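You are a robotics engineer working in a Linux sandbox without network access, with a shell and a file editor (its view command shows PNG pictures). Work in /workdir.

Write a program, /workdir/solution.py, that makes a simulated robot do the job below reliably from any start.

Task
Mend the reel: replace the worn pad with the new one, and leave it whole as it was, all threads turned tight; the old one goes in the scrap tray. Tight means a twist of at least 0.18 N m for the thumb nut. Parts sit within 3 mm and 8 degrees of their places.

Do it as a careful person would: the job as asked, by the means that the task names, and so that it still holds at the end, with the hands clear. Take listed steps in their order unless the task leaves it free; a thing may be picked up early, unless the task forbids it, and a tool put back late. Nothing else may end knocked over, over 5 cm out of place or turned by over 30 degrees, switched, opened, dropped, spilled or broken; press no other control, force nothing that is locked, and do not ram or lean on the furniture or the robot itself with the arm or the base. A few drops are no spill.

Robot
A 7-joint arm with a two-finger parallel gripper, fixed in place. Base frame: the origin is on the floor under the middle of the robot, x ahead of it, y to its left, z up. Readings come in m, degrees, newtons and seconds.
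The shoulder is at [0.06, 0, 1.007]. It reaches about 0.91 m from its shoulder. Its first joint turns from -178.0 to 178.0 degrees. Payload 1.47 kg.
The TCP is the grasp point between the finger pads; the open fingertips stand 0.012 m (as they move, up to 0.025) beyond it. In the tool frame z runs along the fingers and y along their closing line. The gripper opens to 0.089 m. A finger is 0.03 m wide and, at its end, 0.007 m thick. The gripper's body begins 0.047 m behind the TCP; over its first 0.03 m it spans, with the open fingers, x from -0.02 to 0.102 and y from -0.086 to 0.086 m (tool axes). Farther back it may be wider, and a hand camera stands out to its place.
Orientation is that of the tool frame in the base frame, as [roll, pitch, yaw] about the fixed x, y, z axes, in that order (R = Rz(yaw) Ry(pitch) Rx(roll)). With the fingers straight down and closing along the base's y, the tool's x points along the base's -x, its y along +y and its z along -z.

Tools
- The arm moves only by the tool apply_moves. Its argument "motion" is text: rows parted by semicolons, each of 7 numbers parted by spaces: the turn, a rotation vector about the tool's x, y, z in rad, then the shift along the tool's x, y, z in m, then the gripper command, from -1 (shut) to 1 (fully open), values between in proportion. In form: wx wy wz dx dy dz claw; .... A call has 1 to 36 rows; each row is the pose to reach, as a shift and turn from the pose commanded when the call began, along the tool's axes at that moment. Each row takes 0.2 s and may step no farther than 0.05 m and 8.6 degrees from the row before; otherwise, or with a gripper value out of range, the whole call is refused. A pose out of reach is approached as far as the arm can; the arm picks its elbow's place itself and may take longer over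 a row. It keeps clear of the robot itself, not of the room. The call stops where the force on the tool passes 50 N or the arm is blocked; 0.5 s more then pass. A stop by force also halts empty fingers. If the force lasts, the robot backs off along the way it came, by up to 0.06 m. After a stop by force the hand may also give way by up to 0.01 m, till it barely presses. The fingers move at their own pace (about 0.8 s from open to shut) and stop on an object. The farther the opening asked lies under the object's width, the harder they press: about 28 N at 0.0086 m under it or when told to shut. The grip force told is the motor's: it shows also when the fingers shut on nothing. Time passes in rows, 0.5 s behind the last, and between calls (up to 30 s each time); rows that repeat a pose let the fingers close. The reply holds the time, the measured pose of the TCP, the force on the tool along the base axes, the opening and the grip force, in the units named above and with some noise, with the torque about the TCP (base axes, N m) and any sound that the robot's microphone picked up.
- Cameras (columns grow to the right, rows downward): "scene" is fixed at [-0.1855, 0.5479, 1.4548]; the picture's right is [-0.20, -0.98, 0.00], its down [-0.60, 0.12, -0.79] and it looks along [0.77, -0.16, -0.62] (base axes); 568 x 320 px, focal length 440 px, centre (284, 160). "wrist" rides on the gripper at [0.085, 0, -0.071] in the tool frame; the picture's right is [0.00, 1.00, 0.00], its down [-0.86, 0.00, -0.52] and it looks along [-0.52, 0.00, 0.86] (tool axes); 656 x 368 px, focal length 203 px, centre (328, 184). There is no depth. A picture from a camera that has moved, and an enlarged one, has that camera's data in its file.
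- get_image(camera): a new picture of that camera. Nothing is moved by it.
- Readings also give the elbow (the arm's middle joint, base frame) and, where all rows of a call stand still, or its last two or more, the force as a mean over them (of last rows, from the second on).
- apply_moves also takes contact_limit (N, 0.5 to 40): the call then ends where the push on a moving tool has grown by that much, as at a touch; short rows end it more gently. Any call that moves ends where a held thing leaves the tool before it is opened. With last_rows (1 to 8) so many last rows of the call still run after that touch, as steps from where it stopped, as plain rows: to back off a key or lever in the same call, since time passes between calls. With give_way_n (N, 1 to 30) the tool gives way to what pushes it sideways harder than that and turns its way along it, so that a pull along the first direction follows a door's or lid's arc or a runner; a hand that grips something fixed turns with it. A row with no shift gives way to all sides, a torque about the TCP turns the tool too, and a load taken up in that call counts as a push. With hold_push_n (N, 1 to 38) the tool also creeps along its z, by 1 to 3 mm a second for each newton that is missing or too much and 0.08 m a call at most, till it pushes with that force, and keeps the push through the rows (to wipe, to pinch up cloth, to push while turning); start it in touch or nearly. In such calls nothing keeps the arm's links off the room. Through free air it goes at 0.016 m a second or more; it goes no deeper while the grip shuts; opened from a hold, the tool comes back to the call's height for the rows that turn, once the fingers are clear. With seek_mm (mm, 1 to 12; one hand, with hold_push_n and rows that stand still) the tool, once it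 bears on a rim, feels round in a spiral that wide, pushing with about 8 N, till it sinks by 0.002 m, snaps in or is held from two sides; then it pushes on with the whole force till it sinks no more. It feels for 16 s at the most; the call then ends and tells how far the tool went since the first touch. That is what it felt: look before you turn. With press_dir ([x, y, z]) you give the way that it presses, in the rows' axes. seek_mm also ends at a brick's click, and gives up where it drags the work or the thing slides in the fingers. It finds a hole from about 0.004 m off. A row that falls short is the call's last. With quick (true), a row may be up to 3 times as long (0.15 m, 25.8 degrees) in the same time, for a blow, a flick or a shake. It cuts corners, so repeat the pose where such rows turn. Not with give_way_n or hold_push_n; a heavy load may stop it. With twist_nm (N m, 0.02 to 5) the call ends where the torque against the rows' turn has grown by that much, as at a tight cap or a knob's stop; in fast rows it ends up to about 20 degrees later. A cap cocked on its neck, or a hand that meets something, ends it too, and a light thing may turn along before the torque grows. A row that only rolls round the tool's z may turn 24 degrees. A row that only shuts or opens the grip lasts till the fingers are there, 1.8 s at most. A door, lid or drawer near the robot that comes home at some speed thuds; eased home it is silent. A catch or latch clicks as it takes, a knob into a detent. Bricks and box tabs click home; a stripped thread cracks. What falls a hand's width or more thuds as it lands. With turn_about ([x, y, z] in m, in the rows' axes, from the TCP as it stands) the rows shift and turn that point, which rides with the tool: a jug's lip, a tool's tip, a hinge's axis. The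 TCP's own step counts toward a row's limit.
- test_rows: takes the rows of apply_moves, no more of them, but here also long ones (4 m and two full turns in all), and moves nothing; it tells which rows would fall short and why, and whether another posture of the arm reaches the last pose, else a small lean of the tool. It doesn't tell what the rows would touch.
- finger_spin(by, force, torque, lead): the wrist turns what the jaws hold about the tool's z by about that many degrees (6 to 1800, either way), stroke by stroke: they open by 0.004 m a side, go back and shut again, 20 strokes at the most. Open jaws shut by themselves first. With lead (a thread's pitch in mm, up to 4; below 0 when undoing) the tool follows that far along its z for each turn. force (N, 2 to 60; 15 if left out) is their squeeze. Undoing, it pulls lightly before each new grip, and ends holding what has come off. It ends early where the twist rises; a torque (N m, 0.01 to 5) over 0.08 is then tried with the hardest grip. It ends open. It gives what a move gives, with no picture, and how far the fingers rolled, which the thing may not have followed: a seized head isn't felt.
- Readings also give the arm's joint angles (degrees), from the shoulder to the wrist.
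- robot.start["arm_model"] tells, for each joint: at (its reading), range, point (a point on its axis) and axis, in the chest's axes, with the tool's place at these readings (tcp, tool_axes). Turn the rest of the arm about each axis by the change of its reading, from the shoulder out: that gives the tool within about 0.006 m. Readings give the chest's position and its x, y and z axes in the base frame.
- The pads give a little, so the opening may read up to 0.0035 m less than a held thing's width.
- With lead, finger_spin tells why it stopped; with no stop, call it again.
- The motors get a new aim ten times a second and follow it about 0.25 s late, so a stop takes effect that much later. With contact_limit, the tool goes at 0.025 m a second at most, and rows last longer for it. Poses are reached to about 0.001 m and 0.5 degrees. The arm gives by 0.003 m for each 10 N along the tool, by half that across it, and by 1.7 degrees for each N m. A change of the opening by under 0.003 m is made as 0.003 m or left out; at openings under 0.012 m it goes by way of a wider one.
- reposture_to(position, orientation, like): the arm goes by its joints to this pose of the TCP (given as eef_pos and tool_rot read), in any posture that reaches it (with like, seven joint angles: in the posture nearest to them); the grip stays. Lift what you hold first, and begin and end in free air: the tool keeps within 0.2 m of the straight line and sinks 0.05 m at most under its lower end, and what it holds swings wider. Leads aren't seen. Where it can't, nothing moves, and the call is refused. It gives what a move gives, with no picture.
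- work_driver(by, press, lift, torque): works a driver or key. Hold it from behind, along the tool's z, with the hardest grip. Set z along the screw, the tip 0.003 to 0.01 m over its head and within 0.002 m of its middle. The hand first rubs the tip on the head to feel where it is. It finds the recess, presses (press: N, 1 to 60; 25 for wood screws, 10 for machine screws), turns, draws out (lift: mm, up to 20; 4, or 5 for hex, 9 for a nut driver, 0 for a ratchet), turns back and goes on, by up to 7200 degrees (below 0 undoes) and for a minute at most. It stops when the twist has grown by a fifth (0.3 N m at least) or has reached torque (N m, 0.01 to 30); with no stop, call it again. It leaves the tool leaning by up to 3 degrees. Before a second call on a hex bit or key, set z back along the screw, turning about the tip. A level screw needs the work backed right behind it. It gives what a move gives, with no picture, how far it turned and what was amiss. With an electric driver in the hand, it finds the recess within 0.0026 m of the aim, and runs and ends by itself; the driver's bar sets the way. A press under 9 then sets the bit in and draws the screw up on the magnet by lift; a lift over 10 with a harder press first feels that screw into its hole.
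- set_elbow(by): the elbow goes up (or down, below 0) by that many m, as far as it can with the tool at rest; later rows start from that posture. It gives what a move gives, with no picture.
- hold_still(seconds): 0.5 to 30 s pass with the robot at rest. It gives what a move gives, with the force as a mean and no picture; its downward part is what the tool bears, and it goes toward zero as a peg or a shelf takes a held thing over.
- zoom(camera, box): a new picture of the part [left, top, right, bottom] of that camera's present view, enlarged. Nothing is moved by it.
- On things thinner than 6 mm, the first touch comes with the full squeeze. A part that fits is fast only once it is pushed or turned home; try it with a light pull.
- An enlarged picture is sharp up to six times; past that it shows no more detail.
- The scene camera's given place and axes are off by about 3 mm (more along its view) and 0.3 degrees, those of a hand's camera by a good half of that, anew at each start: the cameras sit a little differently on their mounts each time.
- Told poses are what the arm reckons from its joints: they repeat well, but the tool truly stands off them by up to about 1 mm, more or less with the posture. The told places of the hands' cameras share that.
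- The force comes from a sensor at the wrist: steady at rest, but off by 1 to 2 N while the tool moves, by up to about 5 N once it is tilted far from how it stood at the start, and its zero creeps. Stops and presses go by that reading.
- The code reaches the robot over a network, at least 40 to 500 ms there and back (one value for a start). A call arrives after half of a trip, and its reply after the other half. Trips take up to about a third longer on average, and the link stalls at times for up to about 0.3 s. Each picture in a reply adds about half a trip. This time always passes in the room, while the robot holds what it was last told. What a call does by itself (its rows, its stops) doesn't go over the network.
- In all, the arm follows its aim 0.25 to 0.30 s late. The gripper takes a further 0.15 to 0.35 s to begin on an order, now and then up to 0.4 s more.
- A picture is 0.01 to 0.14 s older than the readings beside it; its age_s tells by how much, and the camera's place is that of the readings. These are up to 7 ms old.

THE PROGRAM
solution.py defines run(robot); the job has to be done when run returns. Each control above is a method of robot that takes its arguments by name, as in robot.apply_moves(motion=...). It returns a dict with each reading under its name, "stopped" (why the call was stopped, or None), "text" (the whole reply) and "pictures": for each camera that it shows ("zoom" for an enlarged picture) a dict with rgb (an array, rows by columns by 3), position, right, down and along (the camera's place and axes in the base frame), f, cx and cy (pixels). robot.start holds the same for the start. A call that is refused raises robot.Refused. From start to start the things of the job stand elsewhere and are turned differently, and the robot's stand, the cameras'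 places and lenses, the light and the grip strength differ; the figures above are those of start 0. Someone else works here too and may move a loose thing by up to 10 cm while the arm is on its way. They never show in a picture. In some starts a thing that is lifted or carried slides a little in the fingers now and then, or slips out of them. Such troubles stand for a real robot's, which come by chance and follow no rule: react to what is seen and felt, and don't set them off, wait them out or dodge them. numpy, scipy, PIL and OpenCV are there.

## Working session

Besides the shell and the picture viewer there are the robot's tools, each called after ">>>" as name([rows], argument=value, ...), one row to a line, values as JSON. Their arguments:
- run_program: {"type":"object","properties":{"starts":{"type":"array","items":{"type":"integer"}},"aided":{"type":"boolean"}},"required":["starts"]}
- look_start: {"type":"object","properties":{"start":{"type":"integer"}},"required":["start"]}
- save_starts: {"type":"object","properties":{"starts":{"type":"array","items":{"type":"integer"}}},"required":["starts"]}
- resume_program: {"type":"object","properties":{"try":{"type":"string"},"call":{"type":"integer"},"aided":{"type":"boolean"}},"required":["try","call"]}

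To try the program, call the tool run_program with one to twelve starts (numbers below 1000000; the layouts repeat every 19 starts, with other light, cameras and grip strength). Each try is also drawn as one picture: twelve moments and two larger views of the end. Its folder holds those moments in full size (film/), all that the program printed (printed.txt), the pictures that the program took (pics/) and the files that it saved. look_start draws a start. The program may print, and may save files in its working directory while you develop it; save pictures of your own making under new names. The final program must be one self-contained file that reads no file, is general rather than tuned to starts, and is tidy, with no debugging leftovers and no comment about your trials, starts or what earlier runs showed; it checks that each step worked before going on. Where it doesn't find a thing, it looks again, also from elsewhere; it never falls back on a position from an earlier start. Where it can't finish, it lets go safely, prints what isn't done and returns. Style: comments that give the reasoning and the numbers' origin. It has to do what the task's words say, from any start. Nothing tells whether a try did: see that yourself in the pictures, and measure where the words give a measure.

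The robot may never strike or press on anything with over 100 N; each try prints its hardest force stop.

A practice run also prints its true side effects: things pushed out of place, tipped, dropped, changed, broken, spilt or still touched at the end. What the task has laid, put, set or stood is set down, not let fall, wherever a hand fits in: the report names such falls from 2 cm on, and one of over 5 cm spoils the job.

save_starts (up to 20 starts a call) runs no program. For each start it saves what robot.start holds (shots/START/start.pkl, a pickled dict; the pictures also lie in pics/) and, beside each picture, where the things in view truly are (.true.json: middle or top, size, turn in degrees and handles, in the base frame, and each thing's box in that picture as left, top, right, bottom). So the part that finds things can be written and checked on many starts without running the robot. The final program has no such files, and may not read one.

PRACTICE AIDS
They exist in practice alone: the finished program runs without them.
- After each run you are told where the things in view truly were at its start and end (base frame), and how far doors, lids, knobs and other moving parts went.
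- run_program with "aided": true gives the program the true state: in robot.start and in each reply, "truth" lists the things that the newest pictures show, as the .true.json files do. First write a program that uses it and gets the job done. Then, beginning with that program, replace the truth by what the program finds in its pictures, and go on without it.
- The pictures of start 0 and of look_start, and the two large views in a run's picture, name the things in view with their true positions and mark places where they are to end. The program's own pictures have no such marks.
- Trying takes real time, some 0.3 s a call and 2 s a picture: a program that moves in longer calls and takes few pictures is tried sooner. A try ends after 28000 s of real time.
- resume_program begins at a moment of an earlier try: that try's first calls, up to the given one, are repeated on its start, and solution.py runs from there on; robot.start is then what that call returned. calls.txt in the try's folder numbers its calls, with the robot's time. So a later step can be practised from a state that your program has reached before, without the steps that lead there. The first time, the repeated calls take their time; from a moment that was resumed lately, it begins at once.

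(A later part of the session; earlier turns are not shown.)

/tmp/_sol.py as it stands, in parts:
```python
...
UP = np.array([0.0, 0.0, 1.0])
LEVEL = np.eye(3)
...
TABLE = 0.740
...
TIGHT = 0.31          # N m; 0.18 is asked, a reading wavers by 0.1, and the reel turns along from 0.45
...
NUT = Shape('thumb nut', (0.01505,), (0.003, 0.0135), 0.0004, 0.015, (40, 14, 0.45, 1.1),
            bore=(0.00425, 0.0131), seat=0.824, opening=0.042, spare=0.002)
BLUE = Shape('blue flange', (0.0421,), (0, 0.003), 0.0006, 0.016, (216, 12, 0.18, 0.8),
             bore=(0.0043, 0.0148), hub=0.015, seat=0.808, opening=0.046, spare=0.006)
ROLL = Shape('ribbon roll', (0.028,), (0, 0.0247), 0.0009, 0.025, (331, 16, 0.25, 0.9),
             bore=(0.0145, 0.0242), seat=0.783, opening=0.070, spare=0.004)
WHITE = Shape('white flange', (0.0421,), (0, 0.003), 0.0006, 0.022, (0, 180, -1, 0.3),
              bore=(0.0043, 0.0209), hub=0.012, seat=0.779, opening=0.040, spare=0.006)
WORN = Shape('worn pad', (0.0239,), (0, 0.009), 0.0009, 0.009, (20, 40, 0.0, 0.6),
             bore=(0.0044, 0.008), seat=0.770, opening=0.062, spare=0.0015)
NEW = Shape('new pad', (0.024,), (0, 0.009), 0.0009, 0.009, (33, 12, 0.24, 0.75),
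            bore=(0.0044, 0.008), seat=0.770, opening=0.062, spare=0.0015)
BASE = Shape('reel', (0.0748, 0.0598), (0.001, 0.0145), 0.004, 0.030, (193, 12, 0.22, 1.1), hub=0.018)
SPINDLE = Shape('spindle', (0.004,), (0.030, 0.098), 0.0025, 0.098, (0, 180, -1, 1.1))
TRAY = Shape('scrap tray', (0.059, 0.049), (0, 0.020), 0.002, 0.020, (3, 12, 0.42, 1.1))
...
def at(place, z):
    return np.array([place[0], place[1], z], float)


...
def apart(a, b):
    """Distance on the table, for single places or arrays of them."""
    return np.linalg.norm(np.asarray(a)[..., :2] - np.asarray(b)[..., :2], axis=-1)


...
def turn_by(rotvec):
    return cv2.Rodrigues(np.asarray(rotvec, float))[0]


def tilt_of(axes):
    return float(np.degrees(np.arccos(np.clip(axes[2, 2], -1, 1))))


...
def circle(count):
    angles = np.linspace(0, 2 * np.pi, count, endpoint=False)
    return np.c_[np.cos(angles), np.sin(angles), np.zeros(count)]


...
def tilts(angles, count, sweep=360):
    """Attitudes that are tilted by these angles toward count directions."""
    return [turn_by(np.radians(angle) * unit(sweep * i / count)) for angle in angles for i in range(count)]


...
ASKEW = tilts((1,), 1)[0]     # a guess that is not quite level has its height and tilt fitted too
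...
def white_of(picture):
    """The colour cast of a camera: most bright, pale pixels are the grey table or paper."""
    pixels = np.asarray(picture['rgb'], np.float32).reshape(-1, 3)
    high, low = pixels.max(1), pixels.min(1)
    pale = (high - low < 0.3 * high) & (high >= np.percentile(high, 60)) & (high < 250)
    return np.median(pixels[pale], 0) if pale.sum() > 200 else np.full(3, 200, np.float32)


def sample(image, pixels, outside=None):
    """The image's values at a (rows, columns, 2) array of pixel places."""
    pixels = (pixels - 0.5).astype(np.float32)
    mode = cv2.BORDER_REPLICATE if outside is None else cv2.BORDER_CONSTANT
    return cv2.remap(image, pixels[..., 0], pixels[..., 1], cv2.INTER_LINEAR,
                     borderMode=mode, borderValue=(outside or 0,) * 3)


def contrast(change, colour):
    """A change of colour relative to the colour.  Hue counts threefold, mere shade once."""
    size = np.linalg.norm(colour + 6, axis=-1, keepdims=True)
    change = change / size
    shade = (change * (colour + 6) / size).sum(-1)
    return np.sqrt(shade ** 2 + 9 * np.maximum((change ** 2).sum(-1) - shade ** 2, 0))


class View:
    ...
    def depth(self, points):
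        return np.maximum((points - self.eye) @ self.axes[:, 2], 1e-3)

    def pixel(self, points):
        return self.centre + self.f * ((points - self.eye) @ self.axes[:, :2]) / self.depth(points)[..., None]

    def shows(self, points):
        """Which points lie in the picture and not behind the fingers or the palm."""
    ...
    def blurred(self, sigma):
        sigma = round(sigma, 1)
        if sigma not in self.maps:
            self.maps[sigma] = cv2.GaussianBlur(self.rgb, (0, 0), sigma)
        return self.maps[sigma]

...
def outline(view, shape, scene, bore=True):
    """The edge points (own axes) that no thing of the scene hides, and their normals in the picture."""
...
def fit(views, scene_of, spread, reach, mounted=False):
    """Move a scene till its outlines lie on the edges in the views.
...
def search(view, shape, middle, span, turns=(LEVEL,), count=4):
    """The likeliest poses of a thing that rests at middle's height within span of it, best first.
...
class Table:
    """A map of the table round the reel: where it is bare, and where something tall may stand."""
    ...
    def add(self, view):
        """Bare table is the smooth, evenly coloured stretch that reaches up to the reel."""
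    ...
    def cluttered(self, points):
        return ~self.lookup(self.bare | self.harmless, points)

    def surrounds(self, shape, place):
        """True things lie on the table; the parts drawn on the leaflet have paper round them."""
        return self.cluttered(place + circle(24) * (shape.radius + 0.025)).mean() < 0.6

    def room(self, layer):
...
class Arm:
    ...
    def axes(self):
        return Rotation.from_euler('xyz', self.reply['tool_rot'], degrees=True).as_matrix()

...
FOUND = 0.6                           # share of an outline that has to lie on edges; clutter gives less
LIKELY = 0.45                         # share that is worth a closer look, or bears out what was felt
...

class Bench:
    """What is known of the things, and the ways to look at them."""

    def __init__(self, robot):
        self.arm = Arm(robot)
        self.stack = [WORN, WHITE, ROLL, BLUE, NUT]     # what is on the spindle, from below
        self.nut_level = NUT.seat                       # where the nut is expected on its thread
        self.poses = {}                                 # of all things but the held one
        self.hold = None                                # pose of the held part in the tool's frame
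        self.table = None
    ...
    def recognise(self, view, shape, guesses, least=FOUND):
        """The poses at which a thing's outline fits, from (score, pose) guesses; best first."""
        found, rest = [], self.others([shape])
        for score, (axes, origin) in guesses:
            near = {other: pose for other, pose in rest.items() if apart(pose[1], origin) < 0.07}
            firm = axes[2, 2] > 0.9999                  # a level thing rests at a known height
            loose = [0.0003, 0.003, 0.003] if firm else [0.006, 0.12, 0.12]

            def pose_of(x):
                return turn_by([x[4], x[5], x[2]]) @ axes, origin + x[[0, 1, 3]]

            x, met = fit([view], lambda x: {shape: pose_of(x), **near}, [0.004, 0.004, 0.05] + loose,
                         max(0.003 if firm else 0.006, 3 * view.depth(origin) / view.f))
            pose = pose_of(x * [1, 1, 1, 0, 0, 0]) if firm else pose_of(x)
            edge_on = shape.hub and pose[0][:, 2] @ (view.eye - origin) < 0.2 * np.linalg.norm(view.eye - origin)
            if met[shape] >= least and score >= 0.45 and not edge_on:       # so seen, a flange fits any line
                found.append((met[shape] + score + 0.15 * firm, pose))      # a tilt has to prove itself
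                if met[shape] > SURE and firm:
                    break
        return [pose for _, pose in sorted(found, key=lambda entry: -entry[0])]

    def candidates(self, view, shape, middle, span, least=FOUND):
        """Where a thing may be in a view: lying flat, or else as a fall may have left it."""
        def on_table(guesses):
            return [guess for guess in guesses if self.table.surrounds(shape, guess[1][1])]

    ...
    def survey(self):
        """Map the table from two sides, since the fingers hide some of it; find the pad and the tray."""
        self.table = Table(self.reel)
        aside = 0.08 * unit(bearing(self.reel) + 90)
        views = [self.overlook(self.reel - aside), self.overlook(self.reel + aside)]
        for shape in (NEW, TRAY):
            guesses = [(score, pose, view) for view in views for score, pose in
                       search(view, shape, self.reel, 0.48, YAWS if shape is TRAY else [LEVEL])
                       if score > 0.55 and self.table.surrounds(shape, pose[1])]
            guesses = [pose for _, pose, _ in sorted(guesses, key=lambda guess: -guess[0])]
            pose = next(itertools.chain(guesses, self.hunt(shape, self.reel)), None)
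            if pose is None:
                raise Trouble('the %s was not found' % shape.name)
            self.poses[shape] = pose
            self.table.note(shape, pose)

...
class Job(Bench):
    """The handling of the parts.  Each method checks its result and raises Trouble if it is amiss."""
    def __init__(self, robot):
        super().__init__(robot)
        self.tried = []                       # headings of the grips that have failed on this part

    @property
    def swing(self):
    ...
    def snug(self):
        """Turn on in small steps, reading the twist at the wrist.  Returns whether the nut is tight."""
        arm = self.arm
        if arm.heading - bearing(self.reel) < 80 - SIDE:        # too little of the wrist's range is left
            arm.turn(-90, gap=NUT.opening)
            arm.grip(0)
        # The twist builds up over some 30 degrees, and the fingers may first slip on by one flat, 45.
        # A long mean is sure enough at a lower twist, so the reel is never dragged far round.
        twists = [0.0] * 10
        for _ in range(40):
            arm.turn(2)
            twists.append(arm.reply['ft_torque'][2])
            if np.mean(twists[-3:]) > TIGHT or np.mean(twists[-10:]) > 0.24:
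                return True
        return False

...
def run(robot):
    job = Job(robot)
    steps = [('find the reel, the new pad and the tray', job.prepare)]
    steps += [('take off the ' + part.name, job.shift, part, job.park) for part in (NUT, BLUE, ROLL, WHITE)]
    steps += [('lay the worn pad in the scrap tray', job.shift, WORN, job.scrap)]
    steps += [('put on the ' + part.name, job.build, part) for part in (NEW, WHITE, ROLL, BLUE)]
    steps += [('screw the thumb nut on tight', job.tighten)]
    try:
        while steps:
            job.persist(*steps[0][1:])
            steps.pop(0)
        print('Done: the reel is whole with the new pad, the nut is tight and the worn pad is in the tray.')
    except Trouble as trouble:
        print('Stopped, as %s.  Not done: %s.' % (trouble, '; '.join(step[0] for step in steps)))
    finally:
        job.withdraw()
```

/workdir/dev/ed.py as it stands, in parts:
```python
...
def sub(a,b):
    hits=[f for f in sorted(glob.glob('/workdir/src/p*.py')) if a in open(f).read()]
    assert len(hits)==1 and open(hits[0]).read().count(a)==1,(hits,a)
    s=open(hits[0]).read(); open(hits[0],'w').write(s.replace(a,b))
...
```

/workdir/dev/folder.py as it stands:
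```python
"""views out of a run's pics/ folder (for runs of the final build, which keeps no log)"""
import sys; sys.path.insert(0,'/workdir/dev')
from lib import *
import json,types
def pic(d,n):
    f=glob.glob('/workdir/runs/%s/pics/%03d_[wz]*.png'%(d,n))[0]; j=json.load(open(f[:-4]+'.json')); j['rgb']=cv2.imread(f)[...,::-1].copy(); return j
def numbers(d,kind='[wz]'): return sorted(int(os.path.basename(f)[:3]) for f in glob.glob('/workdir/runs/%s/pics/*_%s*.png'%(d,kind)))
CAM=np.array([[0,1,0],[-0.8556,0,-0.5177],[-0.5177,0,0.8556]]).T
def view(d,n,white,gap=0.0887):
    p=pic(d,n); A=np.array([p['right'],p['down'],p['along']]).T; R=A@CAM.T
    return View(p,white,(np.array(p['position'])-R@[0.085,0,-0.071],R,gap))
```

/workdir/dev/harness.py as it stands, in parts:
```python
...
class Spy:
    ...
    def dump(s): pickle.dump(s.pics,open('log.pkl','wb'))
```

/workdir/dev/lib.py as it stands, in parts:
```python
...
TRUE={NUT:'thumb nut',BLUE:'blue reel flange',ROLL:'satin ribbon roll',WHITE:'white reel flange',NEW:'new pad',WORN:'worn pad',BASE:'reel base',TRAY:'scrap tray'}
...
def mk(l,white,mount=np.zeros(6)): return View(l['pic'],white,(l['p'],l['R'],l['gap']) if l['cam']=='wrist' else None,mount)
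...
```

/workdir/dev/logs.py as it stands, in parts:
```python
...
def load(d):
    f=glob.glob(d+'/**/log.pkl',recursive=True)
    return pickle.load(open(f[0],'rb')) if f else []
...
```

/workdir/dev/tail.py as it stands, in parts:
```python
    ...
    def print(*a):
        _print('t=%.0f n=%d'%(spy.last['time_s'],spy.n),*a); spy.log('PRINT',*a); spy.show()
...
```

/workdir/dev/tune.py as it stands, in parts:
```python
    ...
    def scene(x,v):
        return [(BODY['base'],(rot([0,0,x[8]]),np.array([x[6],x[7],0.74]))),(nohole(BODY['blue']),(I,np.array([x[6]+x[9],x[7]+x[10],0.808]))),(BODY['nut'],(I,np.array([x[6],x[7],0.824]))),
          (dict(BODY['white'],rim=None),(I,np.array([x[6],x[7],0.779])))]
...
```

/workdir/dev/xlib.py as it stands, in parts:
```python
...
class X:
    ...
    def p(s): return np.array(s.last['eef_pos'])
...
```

```bash
cd /workdir && cat > dev/grain.py <<'E'
"""how a thing stands out at a coarse scale in close looks: true finds against phantoms"""
import sys; sys.path.insert(0,'/workdir/dev')
from folder import *
import pickle,collections
SH={s.name:s for s in (NUT,BLUE,ROLL,WHITE,WORN,NEW,TRAY)}
def stands(view,shape,pose):
    points,normals=outline(view,shape,{shape:pose},bore=False); points=points@pose[0].T+pose[1]
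    shown=view.shows(points)
    if shown.sum()<3: return 0,0
    scale=view.f/np.median(view.depth(points)); step=max(0.002*scale,1.6); px=view.pixel(points)[shown][None]; n=normals[shown][None]
    im=view.blurred(max(0.8,step/2)); a,b=sample(im,px+step*n),sample(im,px-step*n)
    c=contrast(a-b,(a+b)/2)[0]
    return float(np.median(c)),float(np.percentile(c,35))
R=collections.defaultdict(list)
if __name__=='__main__':
  for d in sorted(os.listdir('runs')):
    if int(d[:3])<16: continue
    L=load('runs/'+d)
    first=[l for l in L if l.get('fits') and 'find_reel' in l['tag']]
    if not first: continue
    white=white_of(first[-1]['pic'])
    for l in L:
        if l['cam']=='wrist' and l.get('fits') and 'recognise' in l['tag']:
            v=mk(l,white,l['mount']); close='confirm' in l['tag']
            for f in l['fits']:
                k=list(f)[0]; pose,m=f[k]; s=SH[k]; t=l['truth'].get(TRUE[s])
                if m<0.45: continue
                there=None if t is None else bool(apart(t['centre'],pose[1]+pose[0][:,2]*s.height/2)<0.012)
                R[k,close,there].append((*np.round(stands(v,s,pose),3).tolist(),round(m,2),round(tilt_of(pose[0])),d,l['n']))
  pickle.dump(dict(R),open('/tmp/grain.pkl','wb'))
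  for k in sorted(R,key=str):
    r=sorted(R[k]); print(k,len(r),'pct',np.percentile([x[0] for x in r],[1,5,50,95]).round(2)); print('      ',r[:4] if k[2] is not False else r[::-1][:3])
  d='026_start213'; white=white_of(pic(d,4))
  for n in (145,148,163,167,182,185,200,203,216,223,228,232):
    v=view(d,n,white,0.062)
    c=v.axes@np.r_[(np.array([328,184])-v.centre)/v.f,1]; c=v.eye+c*(TABLE+0.005-v.eye[2])/c[2]
    for turns in ([LEVEL],tilts((12,24,36),8),tilts((90,),12,180)):
      for sc,pose in search(v,NEW,at(c,TABLE),0,turns,count=1): print(n,round(sc,2),round(tilt_of(pose[0])),np.round(stands(v,NEW,pose),3),end=' | ')
    print()
E
time python dev/grain.py
```

```text
('blue flange', False, False) 60 pct [0.17 0.25 0.49 0.59]
       [(0.618, 0.296, np.float64(0.62), 0, '018_start69', 112), (0.608, 0.326, np.float64(0.62), 0, '018_start69', 96), (0.602, 0.293, np.float64(0.62), 0, '018_start69', 129)]
('blue flange', False, True) 28 pct [0.42 0.44 0.53 0.68]
       [(0.407, 0.192, np.float64(0.6), 0, '022_start68', 220), (0.442, 0.419, np.float64(0.55), 0, '022_start69', 72), (0.444, 0.417, np.float64(0.52), 0, '022_start101', 67), (0.455, 0.2, np.float64(0.49), 0, '018_start66', 66)]
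('blue flange', True, False) 23 pct [0.24 0.29 0.4  0.71]
       [(0.723, 0.704, np.float64(0.98), 15, '018_start57', 231), (0.71, 0.686, np.float64(0.94), 15, '018_start57', 229), (0.672, 0.664, np.float64(0.99), 0, '018_start57', 97)]
('blue flange', True, True) 162 pct [0.58 0.6  0.62 0.68]
       [(0.361, 0.137, np.float64(0.46), 44, '018_start69', 118), (0.573, 0.507, np.float64(0.47), 0, '022_start101', 69), (0.589, 0.584, np.float64(0.98), 0, '016_start87', 178), (0.591, 0.585, np.float64(0.98), 0, '022_start68', 206)]
('new pad', False, False) 11 pct [0.   0.02 0.38 0.61]
       [(0.614, 0.549, np.float64(0.94), 0, '018_start58', 161), (0.599, 0.546, np.float64(0.56), 19, '018_start89', 164), (0.543, 0.306, np.float64(0.45), 24, '018_start108', 194)]
('new pad', False, True) 19 pct [0.23 0.42 1.01 1.07]
       [(0.188, 0.057, np.float64(0.55), 95, '018_start108', 206), (0.449, 0.44, np.float64(0.99), 0, '022_start99', 152), (0.453, 0.302, np.float64(0.55), 0, '018_start108', 194), (0.567, 0.441, np.float64(0.84), 11, '018_start108', 206)]
('new pad', True, False) 2 pct [0.67 0.67 0.68 0.68]
       [(0.683, 0.674, np.float64(0.93), 0, '018_start58', 163), (0.671, 0.65, np.float64(0.89), 0, '018_start58', 165)]
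('new pad', True, True) 114 pct [0.53 0.55 0.63 1.09]
       [(0.489, 0.208, np.float64(0.48), 0, '018_start108', 209), (0.527, 0.491, np.float64(1.0), 0, '016_start85', 117), (0.528, 0.382, np.float64(0.51), 0, '018_start108', 209), (0.534, 0.498, np.float64(1.0), 0, '017_start85', 141)]
('ribbon roll', False, False) 74 pct [0.04 0.19 0.38 0.45]
       [(0.46, 0.386, np.float64(0.68), 87, '022_start85', 173), (0.457, 0.417, np.float64(0.75), 40, '022_start85', 267), (0.455, 0.303, np.float64(0.59), 90, '022_start85', 173)]
('ribbon roll', False, True) 18 pct [0.44 0.48 0.57 0.81]
       [(0.433, 0.199, np.float64(0.46), 93, '022_start68', 80), (0.493, 0.452, np.float64(0.79), 0, '022_start98', 81), (0.53, 0.521, np.float64(1.0), 92, '022_start99', 81), (0.533, 0.49, np.float64(0.77), 92, '022_start66', 84)]
('ribbon roll', True, False) 3 pct [0.7  0.7  0.73 0.73]
       [(0.731, 0.652, np.float64(0.99), 0, '018_start57', 197), (0.73, 0.655, np.float64(1.0), 0, '018_start57', 124), (0.697, 0.568, np.float64(1.0), 0, '018_start57', 199)]
('ribbon roll', True, True) 201 pct [0.49 0.55 0.71 0.75]
       [(0.401, 0.237, np.float64(0.55), 0, '018_start68', 84), (0.484, 0.368, np.float64(0.6), 0, '018_start68', 104), (0.49, 0.427, np.float64(0.52), 0, '018_start68', 113), (0.501, 0.394, np.float64(0.62), 0, '018_start68', 86)]
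('scrap tray', True, True) 151 pct [0.67 0.77 1.07 1.19]
       [(0.594, 0.342, np.float64(0.78), 0, '017_start85', 131), (0.671, 0.294, np.float64(0.78), 0, '016_start90', 112), (0.677, 0.109, np.float64(0.75), 0, '016_start92', 107), (0.701, 0.634, np.float64(0.87), 0, '016_start108', 119)]
('thumb nut', False, False) 91 pct [0.08 0.13 0.63 0.85]
       [(1.13, 1.034, np.float64(0.93), 8, '023_start94', 56), (0.972, 0.867, np.float64(0.7), 0, '023_start94', 56), (0.933, 0.923, np.float64(0.87), 92, '023_start102', 201)]
('thumb nut', False, True) 48 pct [0.55 0.55 1.18 1.56]
       [(0.547, 0.534, np.float64(0.93), 0, '017_start93', 245), (0.549, 0.527, np.float64(0.87), 0, '017_start93', 245), (0.55, 0.49, np.float64(0.84), 15, '017_start93', 245), (0.55, 0.529, np.float64(0.93), 0, '017_start93', 245)]
('thumb nut', True, False) 21 pct [0.28 0.57 1.05 1.22]
       [(1.224, 1.091, np.float64(0.79), 0, '023_start94', 61), (1.223, 1.087, np.float64(0.79), 0, '023_start94', 61), (1.221, 1.082, np.float64(0.83), 0, '023_start94', 61)]
('thumb nut', True, True) 693 pct [0.33 0.53 1.05 1.42]
       [(0.187, 0.098, np.float64(0.62), 0, '023_start94', 74), (0.192, 0.142, np.float64(0.47), 0, '019_start83', 216), (0.23, 0.115, np.float64(0.54), 0, '021_start83', 272), (0.25, 0.124, np.float64(0.55), 0, '019_start83', 265)]
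('white flange', False, False) 47 pct [0.07 0.09 0.2  0.4 ]
       [(0.526, 0.445, np.float64(1.0), 12, '018_start60', 111), (0.519, 0.469, np.float64(1.0), 12, '018_start60', 177), (0.407, 0.359, np.float64(0.51), 0, '018_start60', 177)]
('white flange', False, True) 53 pct [0.3  0.3  0.64 0.97]
       [(0.297, 0.088, np.float64(0.47), 12, '023_start63', 97), (0.297, 0.088, np.float64(0.47), 12, '023_start63', 97), (0.3, 0.276, np.float64(0.98), 0, '018_start85', 98), (0.307, 0.226, np.float64(0.46), 0, '022_start66', 128)]
('white flange', True, False) 18 pct [0.24 0.25 0.37 0.63]
       [(0.637, 0.532, np.float64(0.96), 11, '018_start60', 115), (0.626, 0.532, np.float64(0.96), 12, '018_start60', 181), (0.583, 0.52, np.float64(0.99), 11, '018_start60', 113)]
('white flange', True, True) 171 pct [0.3  0.32 0.35 0.89]
       [(0.283, 0.275, np.float64(0.96), 0, '019_start76', 99), (0.3, 0.29, np.float64(0.97), 0, '019_start76', 137), (0.306, 0.302, np.float64(0.94), 0, '019_start76', 140), (0.311, 0.277, np.float64(0.79), 0, '022_start66', 212)]
('worn pad', False, False) 44 pct [0.08 0.1  0.27 0.71]
       [(0.982, 0.946, np.float64(0.73), 90, '018_start108', 136), (0.781, 0.766, np.float64(0.9), 87, '018_start89', 131), (0.729, 0.661, np.float64(0.56), 0, '018_start108', 141)]
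('worn pad', False, True) 36 pct [0.18 0.41 0.62 0.78]
       [(0.073, 0.058, np.float64(0.56), 0, '023_start94', 140), (0.377, 0.185, np.float64(0.46), 93, '022_start66', 164), (0.421, 0.376, np.float64(0.88), 0, '022_start63', 115), (0.458, 0.344, np.float64(0.92), 0, '018_start63', 115)]
('worn pad', True, False) 15 pct [0.07 0.07 0.17 0.43]
       [(0.446, 0.28, np.float64(0.72), 0, '023_start94', 152), (0.428, 0.304, np.float64(0.7), 0, '023_start94', 152), (0.398, 0.314, np.float64(0.64), 0, '023_start94', 152)]
('worn pad', True, None) 5 pct [0.72 0.73 0.78 0.99]
       [(0.72, 0.574, np.float64(0.75), 0, '018_start60', 145), (0.757, 0.65, np.float64(0.72), 0, '018_start60', 145), (0.779, 0.719, np.float64(0.89), 0, '018_start60', 145), (0.98, 0.934, np.float64(0.87), 0, '022_start97', 135)]
('worn pad', True, True) 157 pct [0.27 0.34 0.69 0.98]
       [(0.215, 0.119, np.float64(0.58), 0, '018_start108', 179), (0.261, 0.155, np.float64(0.53), 0, '018_start108', 179), (0.274, 0.217, np.float64(0.76), 0, '018_start93', 138), (0.305, 0.177, np.float64(0.47), 0, '018_start85', 130)]
145 0.38 36 [0.046 0.034] | 145 0.5 90 [0.076 0.056] | 
148 0.35 0 [0.105 0.055] | 148 0.43 36 [0.112 0.078] | 148 0.51 90 [0.529 0.08 ] | 
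163 0.34 0 [0.055 0.039] | 163 0.4 24 [0.055 0.032] | 163 0.53 90 [0.311 0.076] | 
167 0.32 0 [0.078 0.037] | 167 0.38 36 [0.117 0.048] | 167 0.47 90 [0.247 0.041] | 
182 0.32 0 [0.064 0.03 ] | 182 0.39 24 [0.083 0.027] | 182 0.52 90 [0.106 0.073] | 
185 0.35 36 [0.075 0.046] | 185 0.47 90 [0.435 0.064] | 
200 0.37 0 [0.046 0.034] | 200 0.42 12 [0.043 0.033] | 200 0.5 90 [0.263 0.072] | 
203 0.32 0 [0.074 0.04 ] | 203 0.38 24 [0.05  0.043] | 203 0.48 90 [0.524 0.068] | 
216 0.32 0 [0.111 0.064] | 216 0.33 36 [0.08  0.057] | 216 0.38 90 [0.195 0.082] | 
223 0.36 0 [0.034 0.02 ] | 223 0.35 12 [0.043 0.029] | 223 0.54 90 [0.095 0.062] | 
228 1.0 0 [0.667 0.645] | 228 1.0 12 [0.658 0.622] | 228 0.41 90 [0.068 0.049] | 
232 1.0 0 [0.669 0.636] | 232 0.88 12 [0.603 0.539] | 232 0.54 90 [0.574 0.481] | 
real	0m17.187s
user	0m11.775s
sys	0m2.800s
```

View /workdir/m2.png

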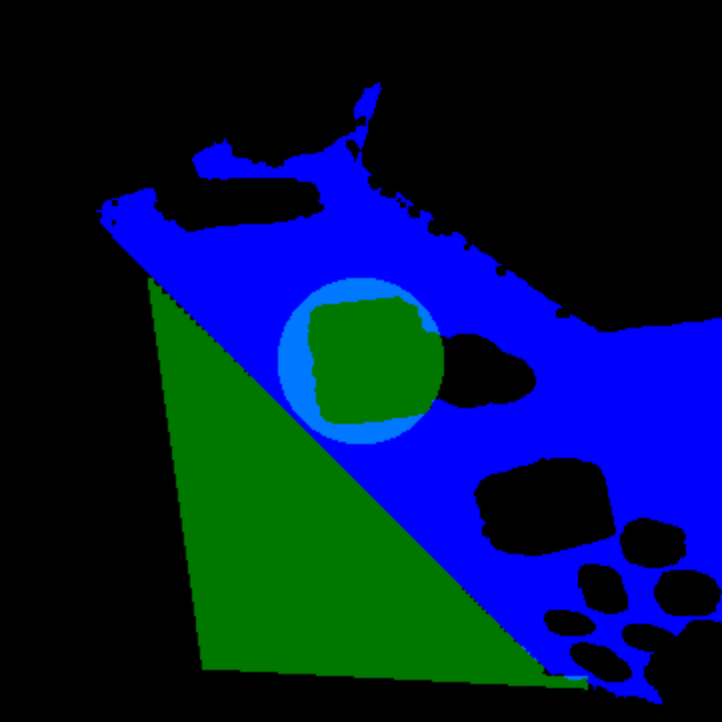

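```bash
cd /workdir && cat > dev/grain2.py <<'E'
import sys; sys.path.insert(0,'/workdir/dev')
from folder import *
import pickle,collections
SH={s.name:s for s in (NUT,BLUE,ROLL,WHITE,WORN,NEW,TRAY,BASE,SPINDLE)}
def stands(view,shape,scene):
    points,normals=outline(view,shape,scene,bore=False); points=points@scene[shape][0].T+scene[shape][1]
    shown=view.shows(points)
    if shown.sum()<3: return (0,0,0)
    step=max(0.002*view.f/view.depth(scene[shape][1]),1.6); px=view.pixel(points)[shown][None]; n=normals[shown][None]
    im=view.blurred(step/2); a,b=sample(im,px+step*n),sample(im,px-step*n)
    c=contrast(a-b,(a+b)/2)[0]
    return tuple(round(float((c>t).mean()),2) for t in (0.1,0.15,0.2))
R=collections.defaultdict(list)
for d in sorted(os.listdir('runs')):
    if int(d[:3])<16: continue
    L=load('runs/'+d)
    first=[l for l in L if l.get('fits') and 'find_reel' in l['tag']]
    if not first: continue
    white=white_of(first[-1]['pic'])
    for l in L:
        if l['cam']=='wrist' and l.get('fits') and 'recognise' in l['tag']:
            v=mk(l,white,l['mount']); close='confirm' in l['tag']; best={}
            for f in l['fits']:
                k=list(f)[0]; pose,m=f[k]; s=SH[k]; t=l['truth'].get(TRUE[s])
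                if m<(0.6 if close else 0.45) or t is None: continue
                if apart(t['centre'],pose[1]+pose[0][:,2]*s.height/2)>0.012: continue
                e=(stands(v,s,{SH[q]:f[q][0] for q in f}),round(float(m),2),round(tilt_of(pose[0])),d,l['n'])
                if k not in best or e[1]>best[k][1]: best[k]=e
            for k,e in best.items(): R[k,close].append(e)
for k in sorted(R,key=str):
    r=sorted(R[k],key=lambda e:e[0][1]); print(k,len(r),r[:4])
d='026_start213'; white=white_of(pic(d,4))
for n in (145,148,163,167,182,185,200,203,216,223,228,232):
    v=view(d,n,white,0.062)
    c=v.axes@np.r_[(np.array([328,184])-v.centre)/v.f,1]; c=v.eye+c*(TABLE+0.005-v.eye[2])/c[2]
    for sc,(axes,origin) in search(v,NEW,at(c,TABLE),0,tilts((90,),12,180),count=1):
        axes=ASKEW@axes
        po=lambda x:(turn_by([x[4],x[5],x[2]])@axes,origin+x[[0,1,3]])
        x,met=fit([v],lambda x:{NEW:po(x)},[0.004,0.004,0.05,0.006,0.12,0.12],0.006)
        print(n,round(sc,2),'met',round(met[NEW],2),stands(v,NEW,{NEW:po(x)}))
E
time python dev/grain2.py
```

```text
('blue flange', False) 16 [((0.99, 0.88, 0.85), 0.67, 16, '018_start69', 77), ((0.96, 0.9, 0.86), 0.75, 17, '018_start69', 112), ((0.97, 0.91, 0.88), 0.76, 19, '018_start69', 145), ((0.97, 0.93, 0.87), 0.75, 17, '018_start69', 96)]
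('blue flange', True) 156 [((1.0, 1.0, 1.0), 0.98, 0, '016_start107', 67), ((1.0, 1.0, 1.0), 0.96, 0, '016_start107', 173), ((1.0, 1.0, 1.0), 0.98, 0, '016_start107', 175), ((1.0, 1.0, 1.0), 0.99, 0, '016_start108', 71)]
('new pad', False) 6 [((1.0, 0.92, 0.9), 1.0, 9, '018_start108', 206), ((1.0, 1.0, 1.0), 0.98, 21, '018_start108', 194), ((1.0, 1.0, 1.0), 0.81, 0, '018_start108', 200), ((1.0, 1.0, 1.0), 1.0, 4, '018_start89', 164)]
('new pad', True) 99 [((1.0, 1.0, 1.0), 0.99, 0, '016_start107', 117), ((1.0, 1.0, 1.0), 0.99, 0, '016_start107', 119), ((1.0, 1.0, 1.0), 0.97, 0, '016_start108', 134), ((1.0, 1.0, 1.0), 1.0, 0, '016_start108', 136)]
('ribbon roll', False) 12 [((1.0, 1.0, 1.0), 0.87, 1, '017_start85', 90), ((1.0, 1.0, 1.0), 0.89, 1, '017_start93', 92), ((1.0, 1.0, 1.0), 0.9, 4, '018_start58', 82), ((1.0, 1.0, 1.0), 0.84, 0, '018_start60', 80)]
('ribbon roll', True) 163 [((0.74, 0.69, 0.64), 0.69, 0, '018_start68', 120), ((0.72, 0.7, 0.69), 0.9, 0, '018_start68', 93), ((0.89, 0.81, 0.7), 0.77, 0, '018_start68', 111), ((0.91, 0.87, 0.85), 0.64, 0, '018_start68', 122)]
('scrap tray', True) 47 [((1.0, 1.0, 1.0), 0.82, 0, '016_start107', 108), ((1.0, 1.0, 1.0), 0.79, 0, '016_start108', 112), ((1.0, 1.0, 1.0), 0.87, 0, '016_start108', 119), ((1.0, 1.0, 1.0), 0.93, 0, '016_start108', 126)]
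('thumb nut', False) 21 [((1.0, 1.0, 1.0), 0.91, 4, '017_start108', 30), ((1.0, 1.0, 1.0), 0.91, 13, '017_start85', 30), ((1.0, 1.0, 1.0), 0.84, 4, '017_start85', 261), ((1.0, 1.0, 1.0), 0.88, 6, '017_start89', 30)]
('thumb nut', True) 333 [((0.93, 0.86, 0.86), 0.95, 90, '023_start94', 74), ((0.91, 0.88, 0.88), 0.9, 87, '019_start80', 208), ((0.9, 0.88, 0.88), 0.91, 88, '019_start80', 218), ((0.91, 0.88, 0.88), 0.95, 92, '019_start80', 257)]
('white flange', False) 20 [((1.0, 1.0, 1.0), 1.0, 0, '016_start70', 152), ((1.0, 1.0, 1.0), 0.99, 0, '016_start79', 97), ((1.0, 1.0, 1.0), 1.0, 1, '016_start93', 115), ((1.0, 1.0, 1.0), 1.0, 1, '017_start85', 175)]
('white flange', True) 160 [((0.93, 0.79, 0.75), 0.76, 28, '022_start95', 132), ((0.88, 0.82, 0.79), 0.62, 27, '022_start95', 129), ((1.0, 0.88, 0.87), 0.95, 0, '017_start85', 159), ((0.98, 0.88, 0.87), 0.82, 0, '022_start66', 212)]
('worn pad', False) 12 [((0.99, 0.95, 0.88), 0.92, 0, '018_start63', 115), ((0.99, 0.95, 0.9), 0.88, 0, '022_start63', 115), ((0.98, 0.98, 0.98), 0.99, 23, '023_start94', 145), ((1.0, 0.99, 0.99), 0.92, 2, '018_start58', 127)]
('worn pad', True) 88 [((0.74, 0.67, 0.63), 0.93, 0, '018_start66', 128), ((0.75, 0.68, 0.65), 0.91, 0, '018_start85', 130), ((0.74, 0.72, 0.69), 0.87, 0, '018_start66', 154), ((0.75, 0.72, 0.7), 0.89, 0, '018_start85', 132)]
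145 0.5 met 0.64 (0.5, 0.5, 0.5)
148 0.51 met 0.82 (0.51, 0.49, 0.47)
163 0.53 met 0.74 (0.56, 0.54, 0.53)
167 0.47 met 0.73 (0.5, 0.5, 0.5)
182 0.52 met 0.86 (0.51, 0.49, 0.49)
185 0.47 met 0.71 (0.51, 0.5, 0.5)
200 0.5 met 0.81 (0.53, 0.5, 0.5)
203 0.48 met 0.82 (0.53, 0.5, 0.5)
216 0.38 met 0.92 (0.62, 0.6, 0.47)
223 0.54 met 0.74 (0.55, 0.55, 0.55)
228 0.41 met 0.35 (0.55, 0.5, 0.5)
232 0.54 met 0.47 (0.78, 0.77, 0.74)
real	0m11.187s
user	0m9.205s
sys	0m1.197s
```

```bash
cd /workdir && python - <<'E'
import sys; sys.path.insert(0,'dev')
from ed import *
sub('''    def surrounds(self, shape, place):
        """True things lie on the table; the parts drawn on the leaflet have paper round them."""
        return self.cluttered(place + circle(24) * (shape.radius + 0.025)).mean() < 0.6
''','''    def surrounds(self, shape, place, score):
        """True things lie on the table; the parts drawn on the leaflet have paper round them.

        A deep shadow does not count as bare either, so a clear find needs less bare table round it.
        """
        return self.cluttered(place + circle(24) * (shape.radius + 0.025)).mean() < np.clip(score, 0.6, 0.8)
''')
sub("return [guess for guess in guesses if self.table.surrounds(shape, guess[1][1])]",
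    "return [(score, pose) for score, pose in guesses if self.table.surrounds(shape, pose[1], score)]")
sub("if score > 0.55 and self.table.surrounds(shape, pose[1])]","if score > 0.55 and self.table.surrounds(shape, pose[1], score)]")
sub('''class Bench:
''','''def stands_out(view, shape, scene):
    """Whether a thing's outline outlasts a blur of 1 mm; on the dark floor, grain passes for fine edges."""
    axes, origin = scene[shape]
    points, normals = outline(view, shape, scene, bore=False)
    points = points @ axes.T + origin
    shown, step = view.shows(points), max(0.002 * view.f / view.depth(origin), 1.6)
    if not shown.any():
        return False
    pixels, across, image = view.pixel(points)[None, shown], step * normals[shown], view.blurred(step / 2)
    inside, outside = sample(image, pixels - across), sample(image, pixels + across)
    return np.mean(contrast(outside - inside, (outside + inside) / 2) > 0.15) >= FOUND


class Bench:
''')
sub('''            edge_on = shape.hub and pose[0][:, 2] @ (view.eye - origin) < 0.2 * np.linalg.norm(view.eye - origin)
            if met[shape] >= least and score >= 0.45 and not edge_on:       # so seen, a flange fits any line
''','''            # Seen from its edge, a flange fits any line.
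            edge_on = shape.hub and pose[0][:, 2] @ (view.eye - origin) < 0.2 * np.linalg.norm(view.eye - origin)
            if met[shape] >= least and score >= 0.45 and not edge_on and stands_out(view, shape, {shape: pose, **near}):
''')
sub('''        self.tried = []                       # headings of the grips that have failed on this part
''','''        self.tried = []                       # headings of the grips that have failed on this part
        self.twist = 0.0                      # N m, the last that was felt at the nut
''')
sub('''            if np.mean(twists[-3:]) > TIGHT or np.mean(twists[-10:]) > 0.24:
''','''            self.twist = np.mean(twists[-3:])
            if self.twist > TIGHT or np.mean(twists[-10:]) > 0.24:
''')
sub('''        print('Done: the reel is whole with the new pad, the nut is tight and the worn pad is in the tray.')
''','''        print('Done: the reel is whole with the new pad, the nut is tight at %.2f N m and the worn pad is in the tray.'
              % job.twist)
''')
s=open('src/p4_bench.py').read().rstrip('\n')+'\n'; t=open('src/p5_job.py').read()
print(repr(s[-60:]),repr(t[:30]))
open('src/p4_bench.py','w').write(s+'\n\n'); open('src/p5_job.py','w').write(t.lstrip('\n'))
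E
./mk.sh final; awk 'length>120' solution.py; grep -n -B3 -A1 -- '-- handling' solution.py; grep -c surrounds solution.py
cat > dev/regress.py <<'E'
"""replay every logged close look with the old and the new recognise"""
import sys; sys.path.insert(0,'/workdir/dev')
from folder import *
import _sol
SH={s.name:s for s in (NUT,BLUE,ROLL,WHITE,WORN,NEW,TRAY,BASE,SPINDLE)}
n=bad=0
for d in sorted(os.listdir('runs')):
    if int(d[:3])<16: continue
    L=load('runs/'+d)
    first=[l for l in L if l.get('fits') and 'find_reel' in l['tag']]
    if not first: continue
    white=white_of(first[-1]['pic'])
    for l in L:
        if l['cam']=='wrist' and l.get('fits') and 'recognise' in l['tag']:
            v=mk(l,white,l['mount']); ok=[]
            for f in l['fits']:
                k=list(f)[0]; pose,m=f[k]; s=SH[k]; t=l['truth'].get(TRUE[s])
                if m>=0.45 and t is not None and apart(t['centre'],pose[1]+pose[0][:,2]*s.height/2)<0.012:
                    ok.append((stands_out(v,s,{SH[q]:f[q][0] for q in f}),round(float(m),2),k))
            if ok:
                n+=1
                if not any(o[0] for o in ok): bad+=1; print('lost',d,l['n'],ok)
print(n,'looks with a true fit;',bad,'lost')
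d='026_start213'; white=white_of(pic(d,4)); reel=np.array([0.298,0.462,TABLE])
j=Job.__new__(Job); j.poses={BASE:(turn_by(UP*np.radians(-83)),reel)}; j.stack=[]; j.table=Table(reel); j.arm=types.SimpleNamespace(part=None)
V=[view(d,k,white) for k in (7,9)]
for v in V: j.table.add(v)
for v in V:
    print('survey',[(round(float(sc),2),p[1].round(3).tolist()) for sc,p in search(v,NEW,reel,0.48) if sc>0.55 and j.table.surrounds(NEW,p[1],sc)])
for k in (4,7,9,11,225):
    print('hunt',k,[(p[1].round(3).tolist(),round(tilt_of(p[0]))) for p in itertools.islice(j.candidates(view(d,k,white),NEW,reel,0.42,LIKELY),3)])
for k in (145,148,163,167,182,185,200,203,216,223,228,232):
    v=view(d,k,white,0.062); c=v.axes@np.r_[(np.array([328,184])-v.centre)/v.f,1]; c=v.eye+c*(TABLE+0.005-v.eye[2])/c[2]
    g=[(sc,(ASKEW@a,o)) for sc,(a,o) in search(v,NEW,at(c,TABLE),0,tilts((90,),12,180),count=1)]+search(v,NEW,at(c,TABLE),0,[LEVEL],count=1)
    print(k,[(p[1].round(3).tolist(),round(tilt_of(p[0]))) for p in j.recognise(v,NEW,g)],end='; ')
E
python dev/regress.py; echo; timeout 400 python dev/smoke.py 2>&1 | tail -4
```

```text
"        raise Trouble('the views of the reel do not agree')\n" '\n# ---------------------------'
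1451 solution.py
958-            raise Trouble('the views of the reel do not agree')
959-
960-
961:# ---------------------------------------------------------------------------------- handling
962-
3
1136 looks with a true fit; 0 lost
survey [(0.87, [0.498, 0.432, 0.74])]
survey [(0.89, [0.498, 0.432, 0.74])]
hunt 4 [([0.5, 0.435, 0.74], 0), ([0.495, 0.432, 0.746], 10), ([0.109, 0.272, 0.764], 89)]
hunt 7 [([0.5, 0.435, 0.74], 0), ([0.497, 0.433, 0.744], 9), ([0.479, 0.423, 0.766], 88)]
hunt 9 [([0.5, 0.435, 0.74], 0), ([0.495, 0.432, 0.746], 10), ([0.474, 0.423, 0.766], 81)]
hunt 11 [([0.501, 0.435, 0.74], 0), ([0.501, 0.435, 0.74], 6), ([0.477, 0.424, 0.764], 91)]
hunt 225 [([0.5, 0.436, 0.74], 0), ([0.496, 0.431, 0.744], 5), ([0.478, 0.41, 0.763], 88)]
145 []; 148 []; 163 []; 167 []; 182 []; 185 []; 200 []; 203 []; 216 []; 223 []; 228 [([0.5, 0.436, 0.74], 0)]; 232 [([0.501, 0.436, 0.74], 0)]; 
Done: the reel is whole with the new pad, the nut is tight at 0.31 N m and the worn pad is in the tray.
```

View /workdir/runs/026_start217/film.png

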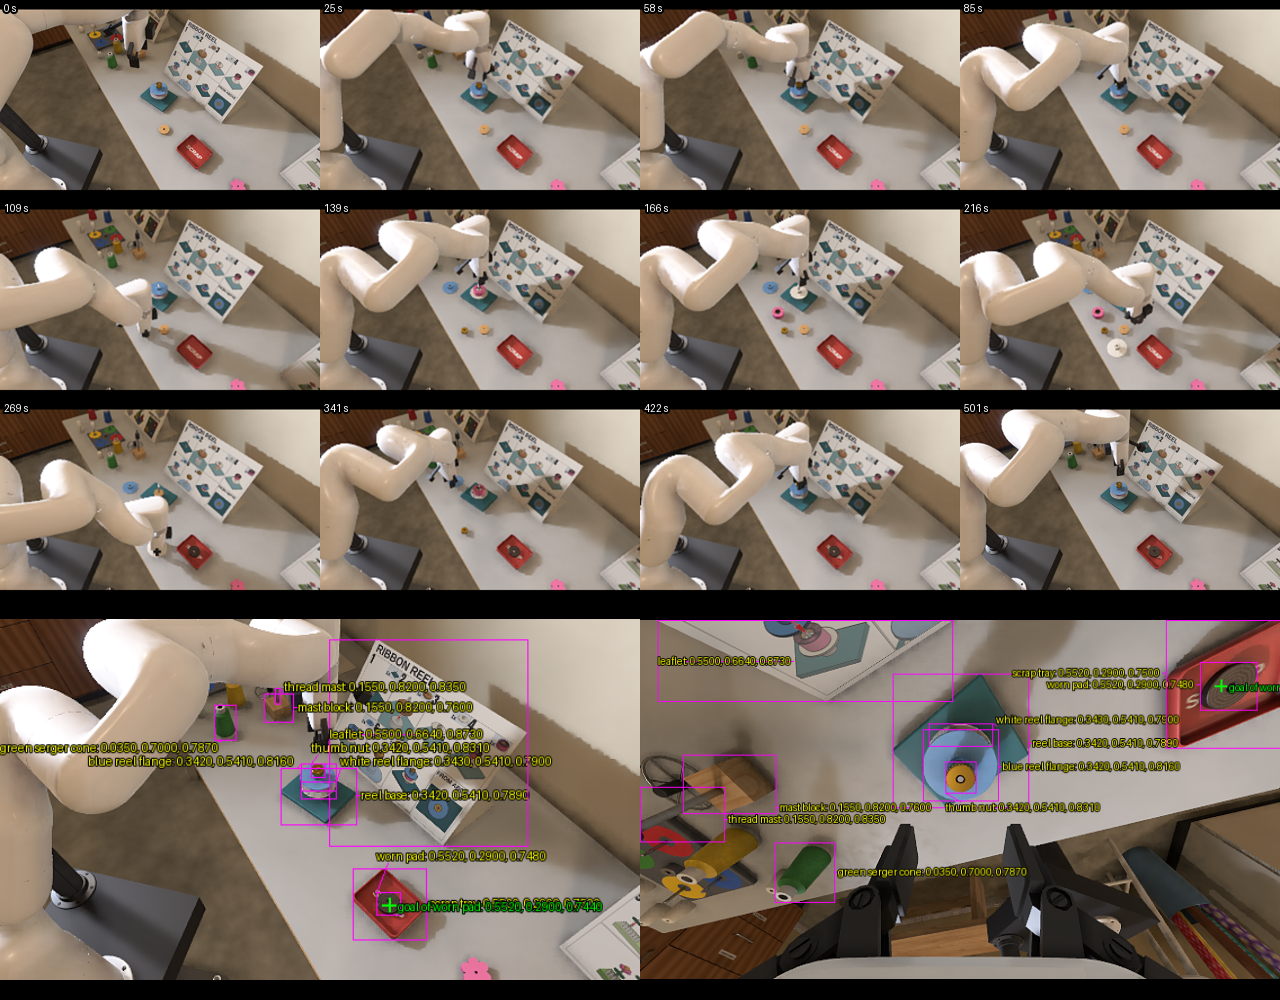

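```bash
cd /workdir && rm -rf src_v4 && cp -r src src_v4 && md5sum solution.py
```

```text
8d22c605b5ca549a80245cd127454a57  solution.py
```

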